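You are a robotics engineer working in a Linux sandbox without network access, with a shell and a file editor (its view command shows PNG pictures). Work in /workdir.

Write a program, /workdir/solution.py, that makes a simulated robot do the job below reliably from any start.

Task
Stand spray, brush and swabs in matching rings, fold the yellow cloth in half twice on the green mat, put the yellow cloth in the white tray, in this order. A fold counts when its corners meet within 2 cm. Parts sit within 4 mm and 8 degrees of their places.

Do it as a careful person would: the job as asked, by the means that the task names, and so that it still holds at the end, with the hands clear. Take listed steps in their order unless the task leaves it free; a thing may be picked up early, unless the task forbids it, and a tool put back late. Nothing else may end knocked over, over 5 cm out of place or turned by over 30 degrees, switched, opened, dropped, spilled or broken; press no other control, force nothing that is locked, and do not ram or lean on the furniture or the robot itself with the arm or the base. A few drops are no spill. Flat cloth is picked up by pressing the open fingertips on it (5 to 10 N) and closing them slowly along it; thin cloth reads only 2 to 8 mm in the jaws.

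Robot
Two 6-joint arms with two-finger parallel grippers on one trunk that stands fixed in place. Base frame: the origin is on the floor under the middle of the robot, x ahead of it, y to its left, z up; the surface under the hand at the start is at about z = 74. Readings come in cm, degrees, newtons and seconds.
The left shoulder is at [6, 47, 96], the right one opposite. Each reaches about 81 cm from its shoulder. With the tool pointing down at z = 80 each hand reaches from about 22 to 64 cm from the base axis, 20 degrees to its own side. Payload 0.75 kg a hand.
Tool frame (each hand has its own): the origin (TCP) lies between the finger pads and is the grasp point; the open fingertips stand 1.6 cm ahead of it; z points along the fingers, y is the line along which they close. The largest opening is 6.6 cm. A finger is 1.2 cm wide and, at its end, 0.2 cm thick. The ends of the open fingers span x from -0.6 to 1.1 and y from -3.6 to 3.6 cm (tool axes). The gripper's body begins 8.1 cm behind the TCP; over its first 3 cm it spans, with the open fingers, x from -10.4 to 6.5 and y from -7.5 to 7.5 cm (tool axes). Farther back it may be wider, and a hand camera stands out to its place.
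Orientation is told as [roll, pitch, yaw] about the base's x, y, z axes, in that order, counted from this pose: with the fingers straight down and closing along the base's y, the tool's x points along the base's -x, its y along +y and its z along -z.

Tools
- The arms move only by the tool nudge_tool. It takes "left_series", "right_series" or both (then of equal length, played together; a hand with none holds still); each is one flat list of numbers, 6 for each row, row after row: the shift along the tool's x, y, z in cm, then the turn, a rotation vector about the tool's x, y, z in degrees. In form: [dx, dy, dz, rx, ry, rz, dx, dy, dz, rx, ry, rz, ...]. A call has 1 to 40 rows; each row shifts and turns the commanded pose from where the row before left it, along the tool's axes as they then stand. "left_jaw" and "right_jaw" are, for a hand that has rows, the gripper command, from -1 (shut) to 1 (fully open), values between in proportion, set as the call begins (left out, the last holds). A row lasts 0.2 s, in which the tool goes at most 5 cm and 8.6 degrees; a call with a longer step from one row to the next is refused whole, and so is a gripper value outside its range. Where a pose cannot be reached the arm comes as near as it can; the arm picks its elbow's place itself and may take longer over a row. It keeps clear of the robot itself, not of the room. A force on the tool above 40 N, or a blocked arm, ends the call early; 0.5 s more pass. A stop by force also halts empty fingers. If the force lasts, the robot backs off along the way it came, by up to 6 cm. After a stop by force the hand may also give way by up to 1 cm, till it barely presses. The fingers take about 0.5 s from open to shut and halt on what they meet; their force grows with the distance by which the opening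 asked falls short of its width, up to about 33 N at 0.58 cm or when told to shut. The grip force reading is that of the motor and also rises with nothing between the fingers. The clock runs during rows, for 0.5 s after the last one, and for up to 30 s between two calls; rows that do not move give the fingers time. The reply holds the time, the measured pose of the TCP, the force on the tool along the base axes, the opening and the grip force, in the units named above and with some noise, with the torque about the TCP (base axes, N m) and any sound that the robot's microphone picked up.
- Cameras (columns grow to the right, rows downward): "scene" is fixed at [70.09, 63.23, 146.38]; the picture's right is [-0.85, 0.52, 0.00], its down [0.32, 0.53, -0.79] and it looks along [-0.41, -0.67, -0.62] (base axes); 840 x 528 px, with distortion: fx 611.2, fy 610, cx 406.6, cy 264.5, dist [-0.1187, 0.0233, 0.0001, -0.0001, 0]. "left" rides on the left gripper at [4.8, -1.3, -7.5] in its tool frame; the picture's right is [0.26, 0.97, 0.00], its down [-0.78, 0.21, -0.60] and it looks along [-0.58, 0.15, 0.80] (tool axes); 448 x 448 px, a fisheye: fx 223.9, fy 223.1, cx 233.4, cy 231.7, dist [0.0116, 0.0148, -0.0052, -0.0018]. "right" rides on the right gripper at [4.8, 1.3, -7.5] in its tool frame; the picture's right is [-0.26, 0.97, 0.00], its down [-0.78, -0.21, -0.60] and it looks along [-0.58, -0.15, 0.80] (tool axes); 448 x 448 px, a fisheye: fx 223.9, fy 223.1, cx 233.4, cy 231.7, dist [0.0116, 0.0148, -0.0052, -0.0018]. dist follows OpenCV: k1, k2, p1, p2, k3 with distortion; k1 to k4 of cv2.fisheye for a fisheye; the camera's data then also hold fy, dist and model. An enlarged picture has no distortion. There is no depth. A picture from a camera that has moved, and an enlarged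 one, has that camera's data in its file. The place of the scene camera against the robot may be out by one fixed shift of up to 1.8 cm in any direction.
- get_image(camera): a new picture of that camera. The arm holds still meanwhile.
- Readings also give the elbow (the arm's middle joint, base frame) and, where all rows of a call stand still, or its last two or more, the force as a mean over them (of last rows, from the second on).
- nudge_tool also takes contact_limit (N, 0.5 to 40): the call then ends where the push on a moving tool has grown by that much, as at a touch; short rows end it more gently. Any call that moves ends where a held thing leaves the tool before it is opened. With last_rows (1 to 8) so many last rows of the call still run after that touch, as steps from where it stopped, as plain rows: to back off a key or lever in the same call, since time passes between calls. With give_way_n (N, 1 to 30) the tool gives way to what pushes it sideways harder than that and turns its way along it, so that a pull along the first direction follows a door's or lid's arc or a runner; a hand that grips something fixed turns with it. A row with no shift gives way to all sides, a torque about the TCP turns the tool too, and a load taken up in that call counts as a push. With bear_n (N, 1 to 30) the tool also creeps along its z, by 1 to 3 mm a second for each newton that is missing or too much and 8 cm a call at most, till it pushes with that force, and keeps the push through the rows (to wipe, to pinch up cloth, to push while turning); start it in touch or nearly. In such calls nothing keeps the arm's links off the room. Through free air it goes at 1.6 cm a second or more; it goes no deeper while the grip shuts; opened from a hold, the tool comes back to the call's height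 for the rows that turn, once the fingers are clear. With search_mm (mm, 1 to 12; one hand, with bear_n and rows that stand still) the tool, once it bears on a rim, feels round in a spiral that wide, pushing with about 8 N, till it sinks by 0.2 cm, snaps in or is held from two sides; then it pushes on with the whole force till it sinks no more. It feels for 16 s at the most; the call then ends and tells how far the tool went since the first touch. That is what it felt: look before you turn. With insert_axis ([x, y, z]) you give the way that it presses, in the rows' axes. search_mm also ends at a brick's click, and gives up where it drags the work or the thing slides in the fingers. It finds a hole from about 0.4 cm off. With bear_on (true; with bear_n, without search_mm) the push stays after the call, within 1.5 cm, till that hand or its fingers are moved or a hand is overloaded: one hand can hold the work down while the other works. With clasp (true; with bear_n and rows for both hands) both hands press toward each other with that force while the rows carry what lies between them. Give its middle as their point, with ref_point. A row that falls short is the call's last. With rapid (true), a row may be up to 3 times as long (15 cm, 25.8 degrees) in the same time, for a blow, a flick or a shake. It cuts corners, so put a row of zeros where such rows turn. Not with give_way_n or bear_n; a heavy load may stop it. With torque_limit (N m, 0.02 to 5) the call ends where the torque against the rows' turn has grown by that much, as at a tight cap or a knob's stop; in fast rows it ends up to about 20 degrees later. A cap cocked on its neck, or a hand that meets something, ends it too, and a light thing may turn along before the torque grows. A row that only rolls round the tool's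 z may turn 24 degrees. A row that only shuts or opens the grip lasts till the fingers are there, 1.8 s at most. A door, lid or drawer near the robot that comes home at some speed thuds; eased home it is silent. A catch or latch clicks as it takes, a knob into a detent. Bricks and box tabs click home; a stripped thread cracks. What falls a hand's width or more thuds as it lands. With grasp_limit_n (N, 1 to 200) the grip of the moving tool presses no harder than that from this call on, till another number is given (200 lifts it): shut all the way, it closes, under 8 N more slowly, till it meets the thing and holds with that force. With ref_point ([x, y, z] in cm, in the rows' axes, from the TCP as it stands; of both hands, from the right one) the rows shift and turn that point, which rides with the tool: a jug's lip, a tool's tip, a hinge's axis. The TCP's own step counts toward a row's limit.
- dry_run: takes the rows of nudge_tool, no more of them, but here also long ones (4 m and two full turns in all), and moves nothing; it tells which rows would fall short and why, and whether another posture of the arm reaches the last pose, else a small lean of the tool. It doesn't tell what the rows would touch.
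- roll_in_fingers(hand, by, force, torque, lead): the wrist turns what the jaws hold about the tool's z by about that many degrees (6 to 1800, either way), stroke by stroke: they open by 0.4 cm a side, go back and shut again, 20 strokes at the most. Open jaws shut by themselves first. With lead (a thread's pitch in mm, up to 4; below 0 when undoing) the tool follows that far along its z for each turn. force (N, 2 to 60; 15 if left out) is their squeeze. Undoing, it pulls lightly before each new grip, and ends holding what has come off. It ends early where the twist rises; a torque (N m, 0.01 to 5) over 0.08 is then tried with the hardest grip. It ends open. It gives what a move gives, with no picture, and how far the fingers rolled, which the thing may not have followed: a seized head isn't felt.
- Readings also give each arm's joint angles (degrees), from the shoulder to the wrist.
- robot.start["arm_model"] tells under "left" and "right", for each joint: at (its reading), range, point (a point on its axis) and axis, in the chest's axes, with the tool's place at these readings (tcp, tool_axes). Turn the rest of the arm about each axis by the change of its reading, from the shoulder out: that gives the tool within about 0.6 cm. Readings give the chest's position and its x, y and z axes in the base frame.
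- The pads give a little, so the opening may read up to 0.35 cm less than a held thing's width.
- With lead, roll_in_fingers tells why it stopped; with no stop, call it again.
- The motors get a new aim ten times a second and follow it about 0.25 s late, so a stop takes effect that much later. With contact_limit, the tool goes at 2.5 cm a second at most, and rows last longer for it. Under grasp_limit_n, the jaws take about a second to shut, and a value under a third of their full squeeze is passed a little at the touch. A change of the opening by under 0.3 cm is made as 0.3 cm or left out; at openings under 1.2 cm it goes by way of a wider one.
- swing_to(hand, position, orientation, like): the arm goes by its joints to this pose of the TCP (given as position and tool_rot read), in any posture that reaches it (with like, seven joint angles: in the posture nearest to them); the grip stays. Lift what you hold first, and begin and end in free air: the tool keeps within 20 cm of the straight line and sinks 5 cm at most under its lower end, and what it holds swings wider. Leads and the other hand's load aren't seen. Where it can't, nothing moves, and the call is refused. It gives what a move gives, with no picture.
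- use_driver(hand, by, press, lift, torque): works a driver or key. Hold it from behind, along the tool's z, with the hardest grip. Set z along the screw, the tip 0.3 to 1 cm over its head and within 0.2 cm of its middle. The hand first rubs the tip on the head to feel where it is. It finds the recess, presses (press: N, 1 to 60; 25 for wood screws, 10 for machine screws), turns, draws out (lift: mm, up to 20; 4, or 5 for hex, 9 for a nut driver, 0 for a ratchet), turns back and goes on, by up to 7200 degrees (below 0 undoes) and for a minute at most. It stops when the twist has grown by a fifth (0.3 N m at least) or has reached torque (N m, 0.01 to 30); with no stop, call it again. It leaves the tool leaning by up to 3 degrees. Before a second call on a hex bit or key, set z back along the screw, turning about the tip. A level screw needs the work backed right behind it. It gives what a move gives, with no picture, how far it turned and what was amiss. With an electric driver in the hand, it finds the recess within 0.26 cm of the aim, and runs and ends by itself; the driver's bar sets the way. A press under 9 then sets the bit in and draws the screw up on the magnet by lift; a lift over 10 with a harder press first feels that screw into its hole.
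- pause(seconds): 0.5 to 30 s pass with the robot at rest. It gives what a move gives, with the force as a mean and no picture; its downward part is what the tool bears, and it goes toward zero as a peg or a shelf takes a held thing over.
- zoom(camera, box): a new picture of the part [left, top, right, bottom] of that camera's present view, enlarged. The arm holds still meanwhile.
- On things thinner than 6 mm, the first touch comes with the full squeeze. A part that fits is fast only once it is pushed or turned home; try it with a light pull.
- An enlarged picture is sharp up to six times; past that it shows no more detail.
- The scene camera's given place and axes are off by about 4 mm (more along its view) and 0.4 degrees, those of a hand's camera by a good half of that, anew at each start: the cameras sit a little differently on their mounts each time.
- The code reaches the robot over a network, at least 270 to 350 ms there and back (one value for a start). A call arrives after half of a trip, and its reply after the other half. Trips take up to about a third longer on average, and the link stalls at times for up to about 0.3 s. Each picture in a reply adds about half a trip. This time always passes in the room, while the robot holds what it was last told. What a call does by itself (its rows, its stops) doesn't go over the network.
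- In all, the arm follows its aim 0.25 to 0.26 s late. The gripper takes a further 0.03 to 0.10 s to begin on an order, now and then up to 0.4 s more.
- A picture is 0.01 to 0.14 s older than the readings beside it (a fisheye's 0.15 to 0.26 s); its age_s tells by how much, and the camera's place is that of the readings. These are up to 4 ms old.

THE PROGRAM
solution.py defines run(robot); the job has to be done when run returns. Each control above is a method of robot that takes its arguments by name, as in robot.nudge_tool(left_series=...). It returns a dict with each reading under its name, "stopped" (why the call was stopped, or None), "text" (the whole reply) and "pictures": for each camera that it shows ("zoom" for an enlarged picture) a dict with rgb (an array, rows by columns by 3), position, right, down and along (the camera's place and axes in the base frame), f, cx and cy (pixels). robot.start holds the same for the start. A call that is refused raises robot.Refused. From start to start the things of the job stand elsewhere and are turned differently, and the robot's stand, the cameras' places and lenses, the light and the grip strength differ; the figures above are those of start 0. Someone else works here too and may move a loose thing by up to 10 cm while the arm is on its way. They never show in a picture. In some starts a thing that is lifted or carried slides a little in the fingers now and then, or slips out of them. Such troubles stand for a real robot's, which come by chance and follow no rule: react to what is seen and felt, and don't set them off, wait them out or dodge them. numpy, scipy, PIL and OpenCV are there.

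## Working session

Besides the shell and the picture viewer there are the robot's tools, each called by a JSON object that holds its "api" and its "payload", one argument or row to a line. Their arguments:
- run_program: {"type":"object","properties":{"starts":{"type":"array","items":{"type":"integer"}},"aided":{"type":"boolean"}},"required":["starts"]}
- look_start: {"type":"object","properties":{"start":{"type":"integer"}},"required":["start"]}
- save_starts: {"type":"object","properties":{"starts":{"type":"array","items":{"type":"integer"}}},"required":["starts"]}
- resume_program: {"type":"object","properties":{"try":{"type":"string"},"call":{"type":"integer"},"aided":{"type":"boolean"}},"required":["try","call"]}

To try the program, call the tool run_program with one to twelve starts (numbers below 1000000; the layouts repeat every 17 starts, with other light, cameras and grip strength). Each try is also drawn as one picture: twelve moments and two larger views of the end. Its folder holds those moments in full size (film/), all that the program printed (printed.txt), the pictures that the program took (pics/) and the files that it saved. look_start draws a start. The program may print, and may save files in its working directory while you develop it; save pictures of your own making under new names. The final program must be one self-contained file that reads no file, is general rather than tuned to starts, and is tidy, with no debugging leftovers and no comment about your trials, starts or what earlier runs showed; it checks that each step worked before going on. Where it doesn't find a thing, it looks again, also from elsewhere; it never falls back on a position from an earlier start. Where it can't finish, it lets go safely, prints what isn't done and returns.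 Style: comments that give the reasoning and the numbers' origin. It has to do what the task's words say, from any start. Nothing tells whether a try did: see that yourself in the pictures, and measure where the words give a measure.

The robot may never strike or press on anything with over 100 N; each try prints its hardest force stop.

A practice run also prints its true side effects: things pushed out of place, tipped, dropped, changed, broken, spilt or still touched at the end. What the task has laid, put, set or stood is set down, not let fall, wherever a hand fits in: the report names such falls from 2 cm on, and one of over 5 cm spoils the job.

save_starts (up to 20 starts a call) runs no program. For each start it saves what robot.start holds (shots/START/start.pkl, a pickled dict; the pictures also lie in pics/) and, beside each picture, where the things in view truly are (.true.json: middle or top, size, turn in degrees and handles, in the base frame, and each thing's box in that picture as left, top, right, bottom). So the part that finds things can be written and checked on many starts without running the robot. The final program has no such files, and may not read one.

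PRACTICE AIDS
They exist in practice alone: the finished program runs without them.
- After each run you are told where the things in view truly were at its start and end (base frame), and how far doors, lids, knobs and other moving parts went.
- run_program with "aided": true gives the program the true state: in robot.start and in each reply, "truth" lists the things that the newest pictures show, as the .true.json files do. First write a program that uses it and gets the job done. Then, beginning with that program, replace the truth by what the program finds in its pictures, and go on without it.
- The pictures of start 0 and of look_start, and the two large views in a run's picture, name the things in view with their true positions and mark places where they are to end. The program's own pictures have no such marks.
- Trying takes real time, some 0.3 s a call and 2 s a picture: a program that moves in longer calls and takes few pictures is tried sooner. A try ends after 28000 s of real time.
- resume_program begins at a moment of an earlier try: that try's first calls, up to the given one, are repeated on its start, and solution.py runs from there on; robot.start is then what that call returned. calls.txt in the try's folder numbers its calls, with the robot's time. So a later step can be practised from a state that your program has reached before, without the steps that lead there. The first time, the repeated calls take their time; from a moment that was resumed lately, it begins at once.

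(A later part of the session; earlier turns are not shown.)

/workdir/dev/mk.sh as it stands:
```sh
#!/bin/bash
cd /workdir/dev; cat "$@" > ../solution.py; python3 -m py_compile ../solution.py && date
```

View /tmp/a.png

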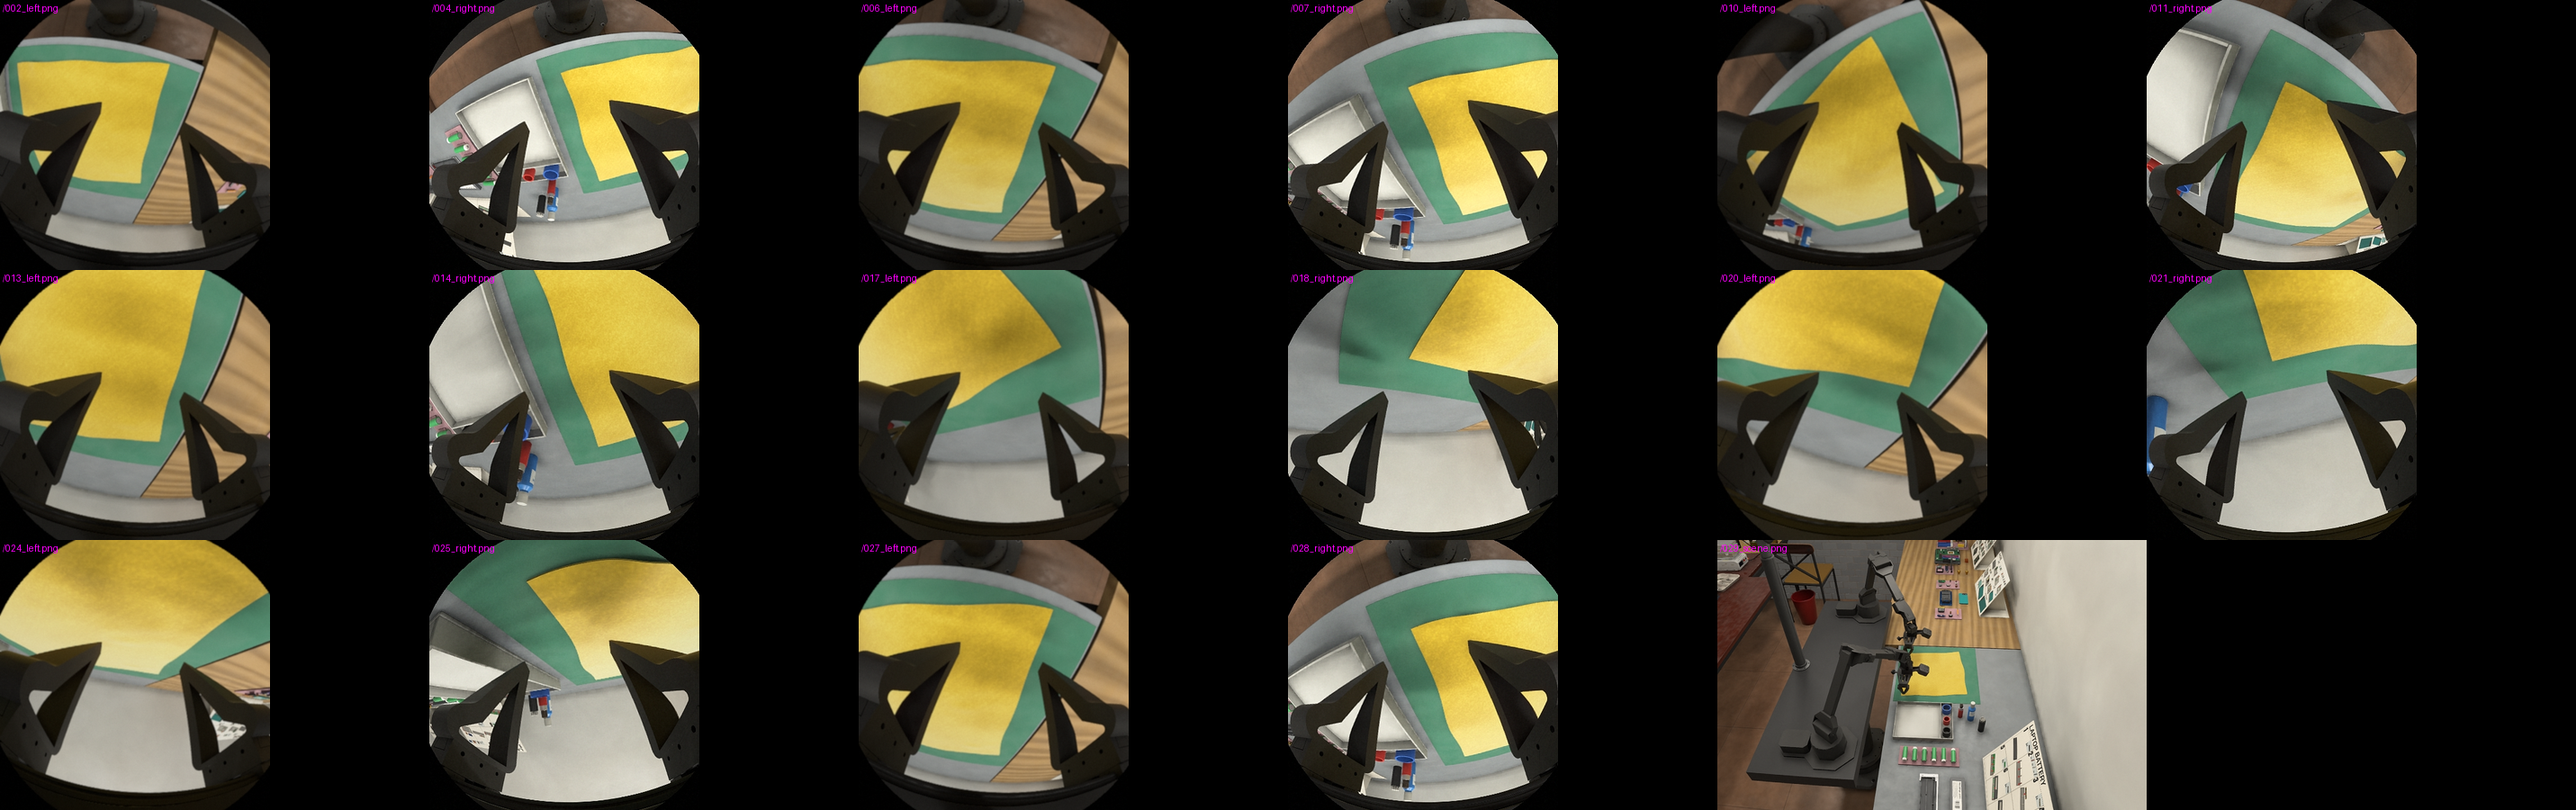

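```bash
cd /workdir; cat > dev/cam.py <<'E'
import numpy as np, cv2, json
from scipy.spatial.transform import Rotation as Rot
from scipy.spatial import cKDTree
from scipy.optimize import least_squares
from scipy import ndimage
from PIL import Image
np.set_printoptions(precision=2,suppress=True,linewidth=160)
def rv(v): return Rot.from_rotvec(v,degrees=True).as_matrix()
def logr(R): return Rot.from_matrix(R).as_rotvec(degrees=True)
class View:
    def __init__(s,p):
        s.rgb=p['rgb']; s.pos=np.array(p['position'],float)
        s.axes=Rot.from_matrix(np.array([p['right'],p['down'],p['along']],float).T).as_matrix()
        s.f=np.array([p['f'],p.get('fy',p['f'])]); s.c=np.array([p['cx'],p['cy']]); s.model=p.get('model'); s.dist=np.array(p.get('dist',[0]*5),float)
    def moved(s,shift,turn,about=None):
        import copy
        v=copy.copy(s); R=rv(turn); about=s.pos if about is None else about
        v.pos=about+R@(s.pos-about)+shift; v.axes=R@s.axes; return v
    def project(s,P):
        X=(np.atleast_2d(P)-s.pos)@s.axes; k=s.dist
        if s.model=='fisheye':
            r=np.hypot(X[:,0],X[:,1])+1e-9; t=np.arctan2(r,X[:,2])
            xy=X[:,:2]*(t*(1+k[0]*t**2+k[1]*t**4+k[2]*t**6+k[3]*t**8)/r)[:,None]
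        else:
            xy=X[:,:2]/X[:,2:]; r2=(xy**2).sum(1,keepdims=True); xy=xy*(1+k[0]*r2+k[1]*r2**2)
        return xy*s.f+s.c
    def local_rays(s,uv):
        xy=(np.atleast_2d(uv)-s.c)/s.f; k=s.dist; rd=np.linalg.norm(xy,axis=1)+1e-9; r=rd.copy()
        if s.model=='fisheye':
            for _ in range(8): r=rd/(1+k[0]*r**2+k[1]*r**4+k[2]*r**6+k[3]*r**8)
            return np.c_[xy*(np.sin(r)/rd)[:,None],np.cos(r)]
        for _ in range(8): r=rd/(1+k[0]*r**2+k[1]*r**4)
        d=np.c_[xy*(r/rd)[:,None],np.ones(len(r))]; return d/np.linalg.norm(d,axis=1,keepdims=True)
    def rays(s,uv): return s.local_rays(uv)@s.axes.T
    def on_plane(s,uv,z):
        d=s.rays(uv); return s.pos+d*((z-s.pos[2])/np.minimum(d[:,2],-1e-3))[:,None]
    def sample(s,uv,img=None):
        img=s.rgb if img is None else img
        uv=np.asarray(uv,np.float32); sh=uv.shape[:-1]; u=uv.reshape(-1,2); n=len(u); m=-(-n//1000)*1000
        u=np.r_[u,np.zeros((m-n,2),np.float32)].reshape(-1,1000,2)
        o=cv2.remap(img.astype(np.float32),u[...,0],u[...,1],cv2.INTER_LINEAR)
        return o.reshape(m,-1)[:n].reshape(sh+img.shape[2:])
def load(f):
    p=json.load(open(f[:-4]+'.json')); p['rgb']=np.array(Image.open(f).convert('RGB')); return View(p)
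def hsv(rgb):
    h=cv2.cvtColor(np.asarray(rgb,np.float32).reshape(-1,1,3)/255,cv2.COLOR_RGB2HSV).reshape(rgb.shape); return h[...,0],h[...,1],h[...,2]
E
cat > dev/t1.py <<'E'
from cam import *
import glob
for s in range(17):
    T={t['name']+('_top' if 'top' in t else ''):t for c in ['left','right','scene'] for t in json.load(open(f'../shots/{s}/pics/000_{c}.true.json'))['things']}
    y=T['green mat_top']['top'][1]
    for c in ['scene','left','right']:
        v=load(f'../shots/{s}/pics/000_{c}.png'); h,sa,va=hsv(cv2.GaussianBlur(v.rgb,(0,0),1))
        g=(h>135)&(h<185)&(sa>.25)&(va>.2); ye=(h>38)&(h<65)&(sa>.42)&(va>.6); gr=(sa<.25)&(va>.4)&(va<.7); dk=va<.3
        f=lambda m: '%3d %.2f %.2f'%(np.median(h[m]),np.median(sa[m]),np.median(va[m])) if m.sum()>200 else '-'
        print(s,c[0],'mat',f(g),'cloth',f(ye),'gray',f(gr),'dark',f(dk), v.f,v.c)
E
cd dev; python3 t1.py
```

```text
0 s mat 152 0.36 0.62 cloth  48 0.63 0.96 gray 200 0.05 0.59 dark  37 0.05 0.24 [611.2 610. ] [406.6 264.5]
0 l mat 148 0.36 0.61 cloth  49 0.68 0.95 gray 155 0.04 0.62 dark  39 0.15 0.13 [223.9 223.1] [233.4 231.7]
0 r mat 147 0.35 0.58 cloth  47 0.64 0.91 gray 144 0.02 0.56 dark  34 0.12 0.12 [223.9 223.1] [233.4 231.7]
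1 s mat 151 0.38 0.65 cloth  51 0.66 1.00 gray  96 0.05 0.60 dark  75 0.04 0.25 [586.4 585.2] [406.6 264.5]
1 l mat 153 0.39 0.55 cloth  49 0.71 0.86 gray 108 0.05 0.62 dark  49 0.12 0.10 [223.9 223.1] [233.4 231.7]
1 r mat 142 0.36 0.52 cloth  46 0.70 0.85 gray  49 0.10 0.52 dark  39 0.18 0.11 [223.9 223.1] [233.4 231.7]
2 s mat 146 0.36 0.61 cloth  48 0.65 0.97 gray 100 0.03 0.58 dark  39 0.08 0.25 [605.6 604.4] [406.6 264.5]
2 l mat 148 0.36 0.68 cloth  53 0.64 1.00 gray  44 0.03 0.44 dark  39 0.13 0.15 [223.9 223.1] [233.4 231.7]
2 r mat 151 0.36 0.58 cloth  47 0.63 0.93 gray 204 0.04 0.57 dark  29 0.09 0.14 [223.9 223.1] [233.4 231.7]
3 s mat 143 0.35 0.55 cloth  47 0.63 0.89 gray  59 0.05 0.57 dark  35 0.14 0.25 [656.2 654.9] [406.6 264.5]
3 l mat 147 0.35 0.60 cloth  48 0.69 0.95 gray 114 0.05 0.60 dark  39 0.16 0.13 [223.9 223.1] [233.4 231.7]
3 r mat - cloth  46 0.51 0.81 gray 120 0.03 0.56 dark  35 0.13 0.12 [223.9 223.1] [233.4 231.7]
4 s mat 142 0.33 0.64 cloth  49 0.52 1.00 gray  34 0.05 0.61 dark  29 0.17 0.17 [656.2 654.9] [406.6 264.5]
4 l mat 140 0.33 0.68 cloth  53 0.66 1.00 gray  44 0.08 0.64 dark  34 0.26 0.15 [223.9 223.1] [233.4 231.7]
4 r mat - cloth - gray  29 0.07 0.56 dark  25 0.22 0.13 [223.9 223.1] [233.4 231.7]
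5 s mat 139 0.33 0.58 cloth  45 0.62 0.98 gray  38 0.07 0.62 dark  29 0.17 0.19 [577.9 576.7] [406.6 264.5]
5 l mat 142 0.35 0.60 cloth  46 0.68 0.99 gray  51 0.06 0.62 dark  36 0.29 0.13 [223.9 223.1] [233.4 231.7]
5 r mat 147 0.37 0.55 cloth  48 0.68 0.87 gray  90 0.06 0.56 dark  41 0.13 0.11 [223.9 223.1] [233.4 231.7]
6 s mat 147 0.34 0.71 cloth  53 0.56 1.00 gray 100 0.03 0.60 dark  35 0.10 0.25 [634.  632.8] [406.6 264.5]
6 l mat 142 0.33 0.60 cloth  50 0.61 0.92 gray  49 0.04 0.62 dark  34 0.24 0.13 [223.9 223.1] [233.4 231.7]
6 r mat 145 0.33 0.69 cloth  54 0.51 1.00 gray 100 0.02 0.65 dark  35 0.14 0.17 [223.9 223.1] [233.4 231.7]
7 s mat 142 0.34 0.64 cloth  49 0.71 1.00 gray  47 0.05 0.59 dark  32 0.13 0.23 [596.  594.9] [406.6 264.5]
7 l mat 138 0.32 0.67 cloth  51 0.70 1.00 gray  34 0.10 0.64 dark  32 0.27 0.15 [223.9 223.1] [233.4 231.7]
7 r mat 143 0.34 0.56 cloth  45 0.66 0.92 gray  39 0.07 0.54 dark  29 0.17 0.12 [223.9 223.1] [233.4 231.7]
8 s mat 137 0.35 0.55 cloth  46 0.75 0.90 gray  53 0.08 0.54 dark  38 0.15 0.24 [605.6 604.4] [406.6 264.5]
8 l mat 137 0.34 0.53 cloth  45 0.76 0.88 gray  40 0.15 0.59 dark  35 0.28 0.10 [223.9 223.1] [233.4 231.7]
8 r mat - cloth  42 0.74 0.85 gray  37 0.18 0.50 dark  34 0.33 0.11 [223.9 223.1] [233.4 231.7]
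9 s mat 151 0.37 0.73 cloth  59 0.56 1.00 gray 162 0.06 0.61 dark  59 0.05 0.25 [638.6 637.3] [406.6 264.5]
9 l mat 147 0.34 0.68 cloth  53 0.57 1.00 gray  47 0.05 0.58 dark  35 0.16 0.13 [223.9 223.1] [233.4 231.7]
9 r mat 140 0.32 0.65 cloth  49 0.56 1.00 gray  39 0.07 0.61 dark  34 0.21 0.13 [223.9 223.1] [233.4 231.7]
10 s mat 155 0.41 0.61 cloth  50 0.58 0.93 gray 191 0.11 0.61 dark 149 0.08 0.18 [655.1 653.8] [406.6 264.5]
10 l mat 157 0.42 0.49 cloth  50 0.71 0.76 gray 159 0.05 0.55 dark  59 0.11 0.10 [223.9 223.1] [233.4 231.7]
10 r mat 141 0.45 0.42 cloth - gray 179 0.09 0.53 dark 149 0.10 0.09 [223.9 223.1] [233.4 231.7]
11 s mat 157 0.39 0.53 cloth  47 0.65 0.84 gray 179 0.03 0.60 dark 228 0.06 0.24 [656.2 654.9] [406.6 264.5]
11 l mat 159 0.39 0.57 cloth  49 0.68 0.88 gray 205 0.10 0.62 dark  59 0.04 0.12 [223.9 223.1] [233.4 231.7]
11 r mat 140 0.42 0.39 cloth - gray 223 0.07 0.56 dark  11 0.06 0.13 [223.9 223.1] [233.4 231.7]
12 s mat 162 0.41 0.70 cloth  61 0.45 0.94 gray 198 0.14 0.51 dark 179 0.13 0.18 [656.2 654.9] [406.6 264.5]
12 l mat 147 0.34 0.75 cloth  59 0.57 1.00 gray  65 0.06 0.64 dark  39 0.17 0.16 [223.9 223.1] [233.4 231.7]
12 r mat 144 0.41 0.57 cloth - gray 214 0.11 0.61 dark 215 0.04 0.16 [223.9 223.1] [233.4 231.7]
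13 s mat 152 0.36 0.65 cloth  49 0.67 0.99 gray 198 0.05 0.59 dark  35 0.05 0.22 [603.7 602.5] [406.6 264.5]
13 l mat 145 0.35 0.53 cloth  47 0.71 0.85 gray  41 0.10 0.60 dark  34 0.21 0.11 [223.9 223.1] [233.4 231.7]
13 r mat 146 0.34 0.65 cloth  54 0.59 1.00 gray 149 0.02 0.59 dark  35 0.11 0.15 [223.9 223.1] [233.4 231.7]
14 s mat 148 0.38 0.57 cloth  48 0.67 0.90 gray  84 0.06 0.61 dark  59 0.07 0.19 [656.2 654.9] [406.6 264.5]
14 l mat 147 0.36 0.55 cloth  47 0.71 0.88 gray  49 0.08 0.60 dark  35 0.16 0.12 [223.9 223.1] [233.4 231.7]
14 r mat - cloth - gray  39 0.09 0.54 dark  29 0.21 0.11 [223.9 223.1] [233.4 231.7]
15 s mat 148 0.36 0.66 cloth  52 0.51 0.98 gray 155 0.04 0.65 dark  49 0.09 0.17 [628.8 627.5] [406.6 264.5]
15 l mat 148 0.36 0.83 cloth  59 0.54 1.00 gray  96 0.04 0.55 dark  51 0.15 0.16 [223.9 223.1] [233.4 231.7]
15 r mat 148 0.36 0.62 cloth  50 0.58 0.91 gray 159 0.04 0.60 dark  44 0.11 0.14 [223.9 223.1] [233.4 231.7]
16 s mat 154 0.35 0.56 cloth  47 0.66 0.89 gray 226 0.05 0.55 dark  29 0.05 0.24 [630.9 629.7] [406.6 264.5]
16 l mat 156 0.37 0.59 cloth  49 0.67 0.89 gray 205 0.08 0.62 dark  35 0.11 0.13 [223.9 223.1] [233.4 231.7]
16 r mat 150 0.37 0.53 cloth  47 0.61 0.85 gray 210 0.04 0.52 dark  29 0.08 0.11 [223.9 223.1] [233.4 231.7]
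```

```bash
cd /workdir/dev; cat >> cam.py <<'E'
def green_mask(rgb):
    h,s,v=hsv(cv2.GaussianBlur(rgb,(0,0),1.0)); return (h>115)&(h<180)&(s>.22)&(v>.22)
def is_yellow(rgb):
    h,s,v=hsv(rgb); return (h>38)&(h<75)&(s>.3)&(v>.4)
def green_edges(v,reach=3.0):
    """subpixel border of the green area: points, outward normals, colour beyond"""
    m=green_mask(v.rgb).astype(np.uint8); m=cv2.morphologyEx(m,cv2.MORPH_OPEN,np.ones((3,3),np.uint8))
    cs=[c[:,0] for c in cv2.findContours(m,cv2.RETR_LIST,cv2.CHAIN_APPROX_NONE)[0] if len(c)>30]
    if not cs: return np.zeros((0,2)),np.zeros((0,2)),np.zeros((0,3))
    p=np.concatenate(cs)[::2].astype(float); sm=cv2.GaussianBlur(m.astype(np.float32),(0,0),2)
    g=np.dstack([cv2.Sobel(sm,-1,1,0),cv2.Sobel(sm,-1,0,1)]); n=-v.sample(p,g); n/=np.linalg.norm(n,axis=1,keepdims=True)+1e-9
    t=np.linspace(-reach,reach,13)+0.5
    pr=v.sample(p[:,None]+t[None,:,None]*n[:,None],cv2.GaussianBlur(v.rgb.astype(np.float32),(0,0),0.7))
    a=pr[:,:2].mean(1); b=pr[:,-2:].mean(1)
    ch=pr[...,1]-pr[...,0]; ca=ch[:,:2].mean(1,keepdims=True); cb=ch[:,-2:].mean(1,keepdims=True)
    w=np.clip((ch-cb)/np.maximum(ca-cb,1),0,1)
    off=t[0]+np.trapezoid(w,t,axis=1)
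    ok=(b.max(1)>0.7*a.max(1))&((ca-cb)[:,0]>0.55*ca[:,0])&(p>5).all(1)&(p<np.array(m.shape[::-1])-6).all(1)
    return (p+off[:,None]*n)[ok],n[ok],b[ok]
def rect_pts(c,size,yaw=0,step=0.1):
    t=np.arange(-size/2,size/2,step); P=[];N=[]
    for k in range(4):
        a=np.radians(yaw+90*k); n=np.array([np.cos(a),np.sin(a)]); e=np.array([-n[1],n[0]])
        P.append(c[:2]+n*size/2+t[:,None]*e); N.append(np.tile(n,(len(t),1)))
    return np.concatenate(P),np.concatenate(N)
def fit_view(v,models,about,sig_p,sig_r,x0=None,ed=None):
    """models: [(kind, pts, normals, z)], normals point away from green"""
    p,n,col=ed or green_edges(v); ye=is_yellow(col); gray=hsv(col)[1]<.25
    x=np.zeros(6) if x0 is None else x0.copy()
    d0=v.rays(p); d1=v.rays(p+n); trees=[cKDTree(m[1]) for m in models]
    for it,sc in enumerate([25,15,10,6,4,2.5,1.5,1,1,1]):
        R=rv(x[3:]); pos=about+R@(v.pos-about)+x[:3]; A=[];b=[];W=[];used=[]
        for (kind,P,N,z),tr in zip(models,trees):
            d=d0@R.T; sel=(ye if kind=='cloth' else gray)&(d[:,2]<-0.08); d=d[sel]; e=(d1@R.T)[sel]
            X=pos+d*((z-pos[2])/d[:,2])[:,None]; Y=pos+e*((z-pos[2])/np.minimum(e[:,2],-.01))[:,None]
            dist,i=tr.query(X[:,:2]); nn=np.c_[N[i],np.zeros(len(i))]; Q=np.c_[P[i],np.full(len(i),z)]
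            # plane through camera and model tangent
            tang=np.cross([0,0,1],nn); m=np.cross(tang,Q-pos); m/=np.linalg.norm(m,axis=1,keepdims=True); m*=np.sign((m*nn).sum(1))[:,None]
            rng=np.linalg.norm(Q-pos,axis=1); r=(m*d).sum(1)*v.f[0]
            J=np.c_[m/rng[:,None], np.radians(1)*(np.cross(d,m)+np.cross(pos-x[:3]-about,m)/rng[:,None])]*v.f[0]
            agree=((e-d)*m).sum(1)/np.linalg.norm(e-d,axis=1)>0.7
            w=agree*(dist<3*sc*rng/v.f[0]/np.abs(d[:,2])+0.1)/(1+(r/sc)**2)**2
            A.append(J);b.append(r);W.append(w); used.append(p[sel])
        A=np.concatenate(A);b=np.concatenate(b);W=np.concatenate(W); w=W/(2*max(sc,1))**2
        Pm=np.diag(1/np.r_[[sig_p]*3,[sig_r]*3]**2); Hh=A.T@(A*w[:,None])+Pm
        x=x-np.linalg.solve(Hh,A.T@(w*b)+Pm@x)
    good=W>0.25
    return x,dict(n=int(good.sum()),tot=len(W),rms=float(np.sqrt((b[good]**2).mean())) if good.any() else 9,sd=np.sqrt(np.diag(np.linalg.inv(Hh))),used=np.concatenate(used),good=good)
def cloth_model(v,z=74.35):
    p,n,col=green_edges(v); ye=is_yellow(col); X=v.on_plane(p[ye],z)[:,:2]
    return X,v.on_plane(p[ye]+n[ye],z)[:,:2]-X
def smooth_outline(X,D):
    tr=cKDTree(X); P=[];N=[]
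    for x,d in zip(X,D):
        q=X[tr.query_ball_point(x,0.9)]
        if len(q)<4: continue
        m=q.mean(0); u,s,vt=np.linalg.svd(q-m); n=vt[1]*np.sign(vt[1]@d)
        if s[1]>0.2*s[0]: continue
        x=x-n*((x-m)@n)
        for t in (-.1,0,.1): P.append(x+t*vt[0]); N.append(n)
    return np.array(P),np.array(N)
E
cat > t2.py <<'E'
from cam import *
import glob,pickle,sys
R0=np.diag([-1.,1,-1])
for run in sorted(glob.glob('../runs/005*')):
    log=pickle.load(open(run+'/log.pkl','rb'))
    T={t['name']+('_top' if 'top' in t else ''):t for w,r in log for t in r.get('truth',[])}
    mat=('mat',*rect_pts(np.array(T['green mat_top']['top']),41.6),74.2)
    sv=load(run+'/pics/000_scene.png'); x,i=fit_view(sv,[mat],sv.pos,1.2,0.4); print(run,'scene',x,i['n'],i['tot'],round(i['rms'],2),i['sd'])
    sv=sv.moved(x[:3],x[3:]); X,D=cloth_model(sv); k=np.abs(X-T['green mat_top']['top'][:2]).max(1)<21
    cl=('cloth',*smooth_outline(X[k],D[k]),74.35)
    files=[f for f in sorted(glob.glob(run+'/pics/*.png')) if '/000_' not in f and 'scene' not in f]
    poses=[r for w,r in log if w=='nudge']
    for h in ['left','right']:
        for f,r in zip([f for f in files if h in f],poses):
            v=load(f); tcp=np.array(r[h+'_position']); R=Rot.from_euler('xyz',r[h+'_tool_rot'],degrees=True).as_matrix()@R0
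            x,i=fit_view(v,[mat,cl],tcp,0.8,5)
            print(h[0],tcp,x,'tool:',R.T@x[:3],R.T@x[3:],i['n'],i['tot'],round(i['rms'],2),i['sd'][:3].max().round(2),i['sd'][3:].max().round(2))
E
python3 t2.py
```

```text
../runs/005_start0 scene [-0.02 -0.51 -1.08  0.5  -0.16 -0.41] 352 475 0.14 [0.31 0.17 0.26 0.14 0.19 0.13]
l [32.05 17.99 91.53] [ 0.62  0.56 -0.52  3.02 -0.52 -3.16] tool: [-0.62  0.56  0.52] [-3.07 -0.53  3.11] 562 686 0.32 0.09 0.19
l [32.31 17.66 80.96] [ 0.41  0.55 -0.82  3.27 -0.86 -3.97] tool: [-0.4   0.56  0.81] [-3.24 -0.8   4.01] 513 614 0.41 0.09 0.25
l [32.17 17.73 80.66] [ 0.61  0.4  -0.56  2.81 -0.49 -3.87] tool: [-0.15  0.72  0.56] [-2.27  1.65  3.9 ] 554 617 0.25 0.04 0.12
l [44.78 17.85 84.42] [ 0.04  0.45 -0.5   3.1  -0.44 -3.39] tool: [-0.04  0.46  0.5 ] [-3.1  -0.39  3.39] 393 418 0.19 0.15 0.21
l [57.75 19.82 80.26] [ 0.15 -0.08 -0.82  3.2  -0.45 -3.55] tool: [0.13 0.06 0.83] [-1.21  1.98  4.2 ] 379 385 0.18 0.06 0.25
l [57.79 19.95 79.59] [ 0.18  0.15 -0.69  3.5  -0.23 -3.3 ] tool: [0.04 0.24 0.68] [-2.3   0.28  4.23] 335 351 0.16 0.07 0.22
l [35.02 16.21 79.36] [ 0.32 -0.43  0.21  2.88 -2.61 -3.86] tool: [-0.38 -0.43  0.07] [ 0.65 -2.63  4.76] 132 216 0.19 0.58 0.88
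l [31.85 17.97 80.4 ] [ 0.45  0.54 -0.75  3.32 -0.74 -3.99] tool: [-0.45  0.55  0.74] [-3.29 -0.69  4.02] 501 612 0.41 0.08 0.26
r [31.95 -8.3  92.02] [ 0.49 -0.12 -0.27 -0.86 -0.34  1.01] tool: [-0.49 -0.12  0.27] [ 0.87 -0.34 -1.01] 441 598 0.36 0.18 0.31
r [32.24 -7.88 80.56] [ 0.42 -0.32 -0.53 -0.55 -0.87  1.33] tool: [-0.42 -0.33  0.53] [ 0.55 -0.87 -1.34] 422 593 0.32 0.14 0.43
r [32.26 -7.97 80.36] [ 0.33  0.04 -0.45 -0.36 -0.52  1.04] tool: [-0.25 -0.2   0.46] [ 0.62 -0.12 -1.05] 294 474 0.36 0.14 0.3
r [44.96 -8.04 84.12] [ 0.31 -0.31 -0.69 -0.57 -1.4   1.45] tool: [-0.31 -0.31  0.69] [ 0.58 -1.4  -1.44] 402 433 0.23 0.19 0.32
r [60.75 -6.06 79.93] [ 0.17  0.31 -0.22 -0.82 -0.73  1.04] tool: [-0.16  0.09  0.37] [ 0.32  0.06 -1.48] 294 332 0.23 0.07 0.3
r [61.03 -6.15 79.92] [ 0.35 -0.01 -0.11 -0.79 -0.83  1.17] tool: [-0.22 -0.09  0.28] [ 0.08 -0.54 -1.55] 338 378 0.28 0.06 0.23
r [35.26 -8.29 78.82] [ 1.09 -0.28  0.11  0.54 -1.26  1.27] tool: [-0.85 -0.28  0.7 ] [-1.25 -1.29 -0.51] 173 247 0.27 0.3 2.42
r [32.02 -8.19 80.17] [ 0.42 -0.33 -0.54 -0.56 -0.84  1.33] tool: [-0.42 -0.33  0.55] [ 0.57 -0.84 -1.33] 425 590 0.32 0.14 0.42
../runs/005_start10 scene [-1.16  0.75 -1.21 -0.16 -0.14  0.19] 154 434 0.22 [0.59 0.49 0.58 0.3  0.27 0.19]
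l [32.02 17.92 91.38] [ 0.03 -0.39  0.16 -2.87  2.74  5.8 ] tool: [-0.03 -0.38 -0.17] [ 2.95  2.83 -5.71] 373 613 0.36 0.16 0.31
l [32.4  17.65 80.92] [ 0.   -0.02 -0.6  -2.85  0.86  6.78] tool: [ 0.   -0.01  0.6 ] [ 2.79  0.78 -6.81] 275 558 0.21 0.37 0.62
l [32.21 17.76 80.56] [ 0.22 -0.3   0.16 -2.61  2.1   6.95] tool: [-0.37 -0.06 -0.16] [ 3.24 -0.39 -6.99] 424 641 0.19 0.11 0.23
l [45.   18.04 84.39] [ 0.35 -0.46  0.41 -2.81  2.82  7.02] tool: [-0.36 -0.46 -0.41] [ 2.79  2.74 -7.06] 214 328 0.3 0.32 0.51
l [57.65 19.88 80.37] [ 0.33  0.12  0.48 -4.48  1.84  5.9 ] tool: [-0.3   0.31 -0.4 ] [ 2.21 -1.94 -7.04] 264 356 0.22 0.34 0.55
l [57.88 20.15 79.82] [ 0.01  0.31  0.3  -4.54  1.49  6.02] tool: [-0.11  0.27 -0.32] [ 2.39  0.67 -7.27] 224 372 0.2 0.44 0.51
l [34.94 16.21 79.28] [-0.05  0.9  -0.05 -3.23  1.91  7.63] tool: [0.07 0.9  0.01] [-3.05  1.99 -7.68] 114 233 0.24 0.65 0.61
l [31.95 17.99 80.27] [ 0.05 -0.   -0.62 -2.74  0.89  6.88] tool: [-0.05  0.    0.62] [ 2.69  0.83 -6.91] 272 567 0.21 0.38 0.62
r [32.07 -8.54 91.12] [-0.31  0.39 -0.86  1.84 -1.95 -2.06] tool: [0.31 0.41 0.85] [-1.85 -1.9   2.1 ] 343 581 0.32 0.31 0.5
r [32.17 -8.47 79.53] [-0.08  0.29 -0.63  2.94 -1.35 -2.12] tool: [0.08 0.3  0.62] [-2.93 -1.32  2.16] 359 576 0.4 0.13 0.75
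r [32.1  -8.52 79.32] [-0.12  0.56 -0.89  2.44 -1.9  -2.15] tool: [-0.32  0.5   0.87] [-0.42 -3.03  2.2 ] 312 476 0.38 0.1 0.23
r [44.75 -8.5  82.97] [-0.02  0.14 -0.97  1.77 -2.93 -1.44] tool: [0.01 0.17 0.97] [-1.76 -2.9   1.51] 352 418 0.26 0.22 0.33
r [60.63 -6.6  78.72] [-0.19  0.39  0.19  2.25 -1.97 -1.78] tool: [-0.22  0.41 -0.09] [ 0.82 -2.97  1.63] 267 328 0.2 0.22 0.63
r [60.94 -6.75 78.79] [-0.24  0.35  0.13  2.91 -1.77 -0.7 ] tool: [ 0.08  0.4  -0.17] [-1.79 -2.37  1.81] 250 377 0.21 0.29 0.7
r [35.08 -8.84 77.83] [ 0.69  0.22 -0.68  2.37  0.19 -0.31] tool: [-0.03  0.25  0.96] [-1.48  0.2   1.87] 201 259 0.27 0.17 0.73
r [31.95 -8.69 79.23] [-0.07  0.29 -0.67  2.78 -1.47 -2.08] tool: [0.07 0.31 0.66] [-2.78 -1.4   2.12] 362 575 0.4 0.12 0.71
../runs/005_start17 scene [-0.2  -0.56 -1.37 -0.06 -0.25 -0.15] 355 483 0.14 [0.43 0.3  0.23 0.19 0.23 0.12]
l [31.83 18.   91.35] [ 0.5   0.22  0.14  3.26 -0.69 -3.58] tool: [-0.5   0.22 -0.15] [-3.32 -0.73  3.52] 561 622 0.22 0.1 0.21
l [32.1  17.59 80.71] [ 0.31  0.24  0.01  3.03 -0.72 -4.29] tool: [-0.31  0.24 -0.02] [-3.   -0.66  4.31] 557 604 0.28 0.07 0.24
l [32.06 17.63 80.56] [ 0.35  0.28  0.1   2.81 -0.63 -4.22] tool: [-0.04  0.45 -0.11] [-2.38  1.58  4.24] 537 559 0.27 0.04 0.13
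l [44.82 17.8  84.29] [-0.06  0.12  0.23  3.16 -0.41 -3.69] tool: [ 0.06  0.12 -0.23] [-3.17 -0.36  3.68] 342 362 0.18 0.18 0.26
l [57.71 19.74 80.28] [-0.24 -0.07 -0.19  3.3  -0.24 -3.74] tool: [ 0.17 -0.22  0.14] [-1.07  2.23  4.34] 351 395 0.18 0.05 0.21
l [57.83 19.94 79.62] [-0.15 -0.16 -0.05  3.8  -0.13 -3.43] tool: [ 0.16 -0.16  0.02] [-2.52  0.39  4.44] 292 336 0.15 0.08 0.25
l [34.94 15.99 79.36] [ 0.24 -0.6   0.45  2.83 -2.79 -3.88] tool: [-0.49 -0.59 -0.16] [ 0.68 -2.82  4.74] 140 250 0.17 0.55 0.89
l [31.82 17.88 80.36] [ 0.31  0.2   0.04  3.2  -0.72 -4.29] tool: [-0.31  0.2  -0.05] [-3.18 -0.67  4.31] 521 560 0.28 0.07 0.25
r [31.96 -8.55 91.83] [ 0.48  0.2   0.31 -1.15  0.17  0.82] tool: [-0.48  0.19 -0.31] [ 1.15  0.16 -0.82] 474 584 0.29 0.15 0.36
r [32.34 -7.96 80.36] [ 0.3  -0.02  0.09 -0.46 -0.25  1.05] tool: [-0.3  -0.02 -0.09] [ 0.45 -0.25 -1.06] 470 558 0.21 0.06 0.35
r [32.32 -8.06 80.19] [ 0.19  0.02  0.07 -0.54 -0.23  0.97] tool: [-0.15 -0.12 -0.06] [ 0.54  0.2  -0.98] 322 454 0.23 0.09 0.31
r [44.91 -8.14 83.95] [-0.16  0.03 -0.04 -0.78 -0.84  1.13] tool: [0.16 0.03 0.04] [ 0.78 -0.84 -1.13] 402 423 0.2 0.2 0.33
r [60.99 -6.13 79.91] [-0.22  0.19 -0.03 -0.74 -0.6   1.  ] tool: [0.03 0.29 0.01] [ 0.21  0.09 -1.35] 315 326 0.17 0.06 0.26
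r [61.16 -6.31 79.96] [-0.09  0.11  0.06 -0.83 -0.7   0.97] tool: [ 0.03  0.13 -0.08] [ 0.21 -0.42 -1.37] 377 386 0.2 0.06 0.22
r [35.13 -8.38 78.77] [ 0.38  0.1   0.29 -0.3  -1.01  0.97] tool: [-0.48  0.09  0.05] [-0.44 -1.04 -0.87] 182 278 0.25 0.08 0.56
r [32.08 -8.22 79.99] [ 0.34 -0.02  0.07 -0.47 -0.23  1.07] tool: [-0.34 -0.02 -0.07] [ 0.46 -0.24 -1.07] 462 546 0.22 0.06 0.36
../runs/005_start3 scene [ 0.35  0.41 -1.5  -0.28 -0.28  0.01] 143 343 0.34 [0.75 0.6  0.68 0.29 0.29 0.2 ]
l [31.93 17.83 91.32] [ 0.09  0.3   0.15  0.41  1.89 -0.83] tool: [-0.09  0.3  -0.15] [-0.42  1.88  0.84] 328 648 0.18 0.23 0.41
l [32.2  17.63 80.84] [ 0.17  0.38  0.1   0.54  1.5  -0.55] tool: [-0.17  0.38 -0.11] [-0.54  1.51  0.54] 282 629 0.12 0.37 0.61
l [32.09 17.81 80.54] [ 0.14  0.39  0.18  0.56  1.64 -0.48] tool: [ 0.17  0.38 -0.19] [0.76 1.56 0.47] 375 625 0.14 0.15 0.25
l [44.76 17.82 84.4 ] [-0.    0.24  0.16  0.09  1.78 -0.77] tool: [ 0.    0.24 -0.16] [-0.08  1.79  0.76] 175 397 0.13 0.78 1.34
l [57.63 19.72 80.36] [-0.05  0.26  0.03 -0.03  1.66 -0.77] tool: [ 0.2   0.14 -0.1 ] [1.39 1.16 0.31] 207 364 0.13 0.74 2.68
l [57.72 20.08 79.68] [-0.08  0.17  0.01  0.61  1.88 -0.26] tool: [ 0.07  0.17 -0.06] [-0.54  1.9   0.2 ] 142 377 0.13 0.73 2.13
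l [35.06 16.08 79.3 ] [ 0.04  0.04  0.11  2.02 -1.04  1.47] tool: [-0.11  0.04 -0.05] [-2.48 -1.03  0.36] 74 240 0.14 0.79 1.97
l [31.76 17.98 80.27] [ 0.14  0.36  0.09  0.65  1.51 -0.55] tool: [-0.14  0.36 -0.09] [-0.65  1.51  0.54] 284 627 0.12 0.35 0.57
r [31.95 -8.49 91.26] [0.09 0.44 0.04 1.36 0.7  0.12] tool: [-0.09  0.44 -0.05] [-1.36  0.69 -0.14] 288 585 0.12 0.43 0.69
r [32.2 -8.4 79.6] [ 0.13  0.53  0.09  1.25  0.62 -0.16] tool: [-0.14  0.53 -0.1 ] [-1.25  0.62  0.16] 330 595 0.11 0.22 0.55
r [32.13 -8.65 79.24] [-0.01  0.63  0.17  1.23  0.67 -0.18] tool: [-0.43  0.44 -0.18] [-1.35 -0.39  0.17] 249 468 0.14 0.58 0.97
r [45.01 -8.54 83.15] [ 0.01  0.36 -0.16  1.44  0.07  0.33] tool: [-0.02  0.37  0.15] [-1.44  0.05 -0.33] 218 423 0.1 0.78 1.64
r [60.77 -6.6  78.94] [ 0.38  0.15 -0.35  1.43 -2.17  0.24] tool: [-0.12 -0.16  0.5 ] [ 0.33 -2.54 -0.46] 214 322 0.13 0.44 1.68
r [61.06 -6.76 78.98] [ 0.38 -0.22 -0.4   1.81 -2.    1.45] tool: [-0.06 -0.32  0.5 ] [-2.04 -2.2  -0.58] 184 363 0.11 0.44 1.37
r [35.13 -9.05 77.62] [ 0.58 -0.35 -0.43  1.77  0.08  0.26] tool: [-0.1  -0.33  0.73] [-1.45  0.07  1.05] 131 234 0.14 0.3 2.76
r [32.01 -8.64 79.31] [ 0.12  0.54  0.1   1.25  0.64 -0.18] tool: [-0.12  0.54 -0.11] [-1.25  0.64  0.17] 330 591 0.1 0.22 0.55
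```

```bash
cd /workdir/dev; sed -i 's/q=X\[tr.query_ball_point(x,0.9)\]/q=X[tr.query_ball_point(x,1.3)]/; s/if len(q)<4: continue/if len(q)<3: continue/' cam.py
cat > lib1.py <<'E'
import pickle, time, os, re
R0=np.diag([-1.,1,-1]); H=('left','right'); up=np.array([0,0,1.])
SH={'left':np.array([6,47,96.]),'right':np.array([6,-47,96.])}
SG={'left':1,'right':-1}
START=int(re.findall(r'start(\d+)',os.getcwd())[0]) if 'start' in os.getcwd() else 0
VAR=START//17
LOGF=open('out.txt','w') if 'start' in os.getcwd() else None
def P(*a): print(*a,file=LOGF,flush=True)
def rz(a): return rv([0,0,a])
def dirv(a): return np.array([np.cos(np.radians(a)),np.sin(np.radians(a)),0])
def ori(yaw,tilt=0,az=None):
    if az is None: az=yaw
    return rv(dirv(az-90)*tilt)@rz(yaw)@R0
def reach(h,p,R): return np.linalg.norm(p-20*R[:,2]-SH[h])
def need_tilt(h,p,yaw,az=None,lim=59.3):
    for t in range(0,70):
        if reach(h,p,ori(yaw,t,az))<lim: return t
    return 70
class B:
    """all poses are true (world) poses; off[h]=(dp,dR) maps readings to world"""
    def __init__(s,robot):
        s.r=robot; s.last=robot.start; s.log=[]; s.truth={}; s.scene=None
        s.note(robot.start,'start')
        if 'scene' in robot.start.get('pictures',{}): s.scene=View(robot.start['pictures']['scene'])
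        s.off={h:(np.zeros(3),np.zeros(3)) for h in H}
        s.cmd={h:s.read(h) for h in H}; s.models=[]
    def note(s,r,what):
        if 'left_position' in r: s.last=r
        for t in r.get('truth',[]) or []:
            s.truth[t['name']+('_top' if 'top' in t else '')]=t
        s.log.append((what,{k:(v if k!='pictures' else {c:{a:b for a,b in p.items() if a!='rgb'} for c,p in v.items()}) for k,v in r.items()}))
        return r
    def read(s,h):
        return np.array(s.last[h+'_position'],float),Rot.from_euler('xyz',s.last[h+'_tool_rot'],degrees=True).as_matrix()@R0
    def pose(s,h):
        p,R=s.read(h); return p+s.off[h][0],rv(s.off[h][1])@R
    def toread(s,h,t): return np.array(t[0],float)-s.off[h][0],rv(-s.off[h][1])@t[1]
    def gap(s,h): return s.last[h+'_finger_gap']
    def show(s,tag,hs=H):
        r=s.last
        for h in hs:
            p,R=s.pose(h); P(f"#{len(s.log)-1} {tag} t={r['clock']} {h[0]} p={p} rot={Rot.from_matrix(R@R0).as_euler('xyz',degrees=True).round(1)} F={r[h+'_wrist_force']} gap={r[h+'_finger_gap']} gf={r[h+'_gripper_force']} {r['stopped'] or ''}")
    def raw(s,paths,jaw={},step=3.0,astep=7.0,hold=0,**kw):
        rows={h:[] for h in paths}; cur={h:s.cmd[h] for h in paths}
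        for k in range(len(next(iter(paths.values())))):
            n=1
            for h in paths:
                p,R=paths[h][k]
                n=max(n,int(np.ceil(np.linalg.norm(p-cur[h][0])/step)),int(np.ceil(np.linalg.norm(logr(cur[h][1].T@R))/astep)))
            for h in paths:
                p,R=paths[h][k]; p0,Rr=cur[h]; w=logr(Rr.T@R)/n
                for i in range(n):
                    rows[h].append(list(Rr.T@(p-p0)/n)+list(w)); Rr=Rr@rv(w)
                cur[h]=(np.array(p,float),R)
        for h in paths: rows[h]+= [[0]*6]*hold
        N=len(next(iter(rows.values())))
        for i in range(0,N,40):
            a={h+'_series':[round(float(x),4) for r in rows[h][i:i+40] for x in r] for h in paths}
            a.update({h+'_jaw':float(np.clip(jaw[h]/6.6*2-1,-1,1)) for h in jaw})
            r=s.note(s.r.nudge_tool(**a,**kw),'nudge')
            if r['stopped']: P('STOP',r['stopped']); break
        s.cmd.update(cur)
        extra=[l for l in r['text'].split('\n') if not re.match('(clock|left_|right_|chest|left joints|right joints)',l)]
        if extra: P('   text:',extra)
        return r
    def path(s,paths,**kw): return s.raw({h:[s.toread(h,t) for t in ts] for h,ts in paths.items()},**kw)
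    def fix(s,tg,n=1,tol=0.12,gain=0.85):
        for _ in range(n):
            e={h:tg[h][0]-s.pose(h)[0] for h in tg}; w={h:logr(tg[h][1]@s.pose(h)[1].T) for h in tg}
            if max(np.linalg.norm(x) for x in e.values())<tol and max(np.linalg.norm(x) for x in w.values())<0.7: break
            s.raw({h:[(s.cmd[h][0]+gain*e[h],rv(gain*w[h])@s.cmd[h][1])] for h in tg},hold=1)
    def go(s,tg,fix=0,**kw):
        r=s.path({h:[t] for h,t in tg.items()},**kw); s.fix(tg,fix); return r
    def rel(s,d,**kw):
        return s.raw({h:[(s.cmd[h][0]+np.array(v,float),s.cmd[h][1])] for h,v in d.items()},**kw)
    def still(s,hs,n=2,jaw={},**kw):
        return s.raw({h:[s.cmd[h]] for h in hs},jaw=jaw,hold=n-1,**kw)
    def anchor(s,hs,lag=(0,0,0)):
        for h in hs: s.cmd[h]=(s.read(h)[0]+np.array(lag),s.cmd[h][1])
    def img(s,c):
        v=View(s.note(s.r.get_image(camera=c),'img')['pictures'][c])
        if c=='scene': s.scene=v
        return v
    def locate(s,h,sp=0.8,sr=5,models=None):
        v=s.img(h); p=s.read(h)[0]; v=v.moved(*s.off[h],about=p)
        x,i=fit_view(v,models or s.models,p+s.off[h][0],sp,sr)
        P('locate',h,x,i['n'],i['tot'],round(i['rms'],2),i['sd'])
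        s.off[h]=(s.off[h][0]+x[:3],logr(rv(x[3:])@rv(s.off[h][1])))
        return v.moved(x[:3],x[3:],about=p+s.off[h][0]-x[:3])
    def zoom_at(s,Q,half=8):
        if s.scene is None: s.img('scene')
        u=s.scene.project(Q)[0]; d=np.linalg.norm(np.array(Q)-s.scene.pos); a=half*s.scene.f[0]/d
        b=[max(0,u[0]-a*1.59),max(0,u[1]-a),min(840,u[0]+a*1.59),min(528,u[1]+a)]
        return View(s.note(s.r.zoom(camera='scene',box=[int(x) for x in b]),'zoom')['pictures']['zoom'])
    def cloth(s,tag=''):
        t=s.truth['yellow cloth']; c=np.array(t['own_corners'])
        P(tag,'cloth',c.tolist(),'open',t['lies_open'],'top',t['top_z'],'dL',(c[3]-c[0])[:2].round(1),'dR',(c[2]-c[1])[:2].round(1),'max %.1f'%max(np.linalg.norm(a-b) for a in c for b in c)); return c
    def setup(s):
        m=np.array(s.truth['green mat_top']['top']); s.mat=('mat',*rect_pts(m,41.6),74.2)
        s.go({h:(m+[-10,SG[h]*13,18],ori(0)) for h in H},step=4.5,hold=1)
        X=[];D=[]
        for h in H:
            v=s.locate(h,models=[s.mat]); x,d=cloth_model(v); k=(np.abs(x-m[:2]).max(1)<21)&(SG[h]*(x[:,1]-m[1])>-3); X.append(x[k]); D.append(d[k])
        s.models=[s.mat,('cloth',*smooth_outline(np.concatenate(X),np.concatenate(D)),74.35)]
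    def save(s): pickle.dump(s.log,open('log.pkl','wb'))
def frame(c):
    u=(c[3]-c[0]+c[2]-c[1]); u[2]=0; u/=np.linalg.norm(u); v=np.cross([0,0,1],u); return u,v,np.degrees(np.arctan2(u[1],u[0]))
def tip_tcp(q,R,z=74.2):
    """TCP such that the lowest fingertip corner's midpoint is over q at height z"""
    c=[R@np.array([x,0,1.6]) for x in (-.6,.6)]; low=min(c,key=lambda a:a[2]); mid=R@np.array([0,0,1.6])
    return np.array([q[0]-mid[0],q[1]-mid[1],z-low[2]])
def run(robot):
    b=B(robot)
    try: exp(b)
    finally: b.save()
E
cat > e4.py <<'E'
VARS=[dict(phi=phi,d=d,mode=m) for m in ('inner','sym') for phi in (45,80) for d in (3.0,4.3,5.6)]
def exp(b):
    V=VARS[VAR%len(VARS)]; P(V); b.setup()
    c=b.cloth(); u,v,yaw=frame(c); far={'left':c[3],'right':c[2]}; near={'left':c[0],'right':c[1]}
    phi=V['phi']; d=V['d']; W=min(6.6,d+1.0); tg={}; out={}; inner={}
    for h in H:
        n=dirv(yaw+SG[h]*phi); out[h]=n; ty=yaw+SG[h]*(phi-90)
        edge=far[h]-u*(1.2 if phi>60 else 0)
        inner[h]=edge-n*d; q=inner[h]+n*W/2
        t=need_tilt(h,q+up*1.5,ty); R=ori(ty,t); R=rv(np.cross(up,n)*1.5)@R
        tg[h]=(tip_tcp(q,R),R); P(h,'tilt',t)
    b.go({h:(tg[h][0]+up*4,tg[h][1]) for h in H},jaw={h:W for h in H},hold=1,step=4)
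    for h in H: b.locate(h,0.4,1.5)
    b.go({h:(tg[h][0]+up*0.8,tg[h][1]) for h in H},fix=2,hold=1); b.show('near')
    ax={}
    b.rel({h:-up*1.0 for h in H},step=.5)
    b.still(H,n=10,bear_n=7); b.show('bear')
    b.img('right')
    w=W
    while w>0:
        w2=w-1.0 if w>2.0 else 0
        b.rel({h:-out[h]*(w-max(w2,.4))/2*(V['mode']=='inner') for h in H},jaw={h:w2 for h in H},bear_n=7,step=.26,grasp_limit_n=25); w=w2; b.show('step')
    b.still(H,n=3,jaw={h:0 for h in H}); b.show('shut')
    b.img('right'); b.zoom_at(far['left'],6); b.cloth('shut')
    b.rel({h:up*4-u*1.0 for h in H},step=1.); b.anchor(H,(0,0,.5)); b.show('lift')
    b.zoom_at(far['left']+up*2,7); b.cloth('lift')
    # arc
    p0={h:b.pose(h)[0] for h in H}; paths={}
    for h in H:
        off=far[h]-inner[h]; R=tg[h][1]
        end=near[h]+u*(off@u)-v*(off@v); e=tip_tcp(end,R,75.2)
        paths[h]=[]
        for a in np.linspace(0,np.pi,13)[1:]:
            f=(1-np.cos(a))/2; paths[h].append((p0[h]*(1-f)+e*f+up*9.5*np.sin(a),R))
        tg[h]=(e,R)
    b.path({h:paths[h][:6] for h in H},step=2); b.show('top'); b.zoom_at(c.mean(0)+up*4,18)
    b.path({h:paths[h][6:] for h in H},step=2,hold=1); b.fix(tg); b.show('end'); b.zoom_at(c.mean(0)-u*8,18); b.cloth('end')
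    b.still(H,n=5,jaw={h:4 for h in H}); b.rel({h:up*3-u*2 for h in H},step=1); b.rel({h:up*12+SG[h]*v*4 for h in H})
    b.zoom_at(c.mean(0)-u*8,16); b.cloth('RESULT')
E
./mk.sh cam.py lib1.py e4.py; python3 -c "print([17*i for i in range(12)])"
```

```text
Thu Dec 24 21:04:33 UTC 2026
[0, 17, 34, 51, 68, 85, 102, 119, 136, 153, 170, 187]
```

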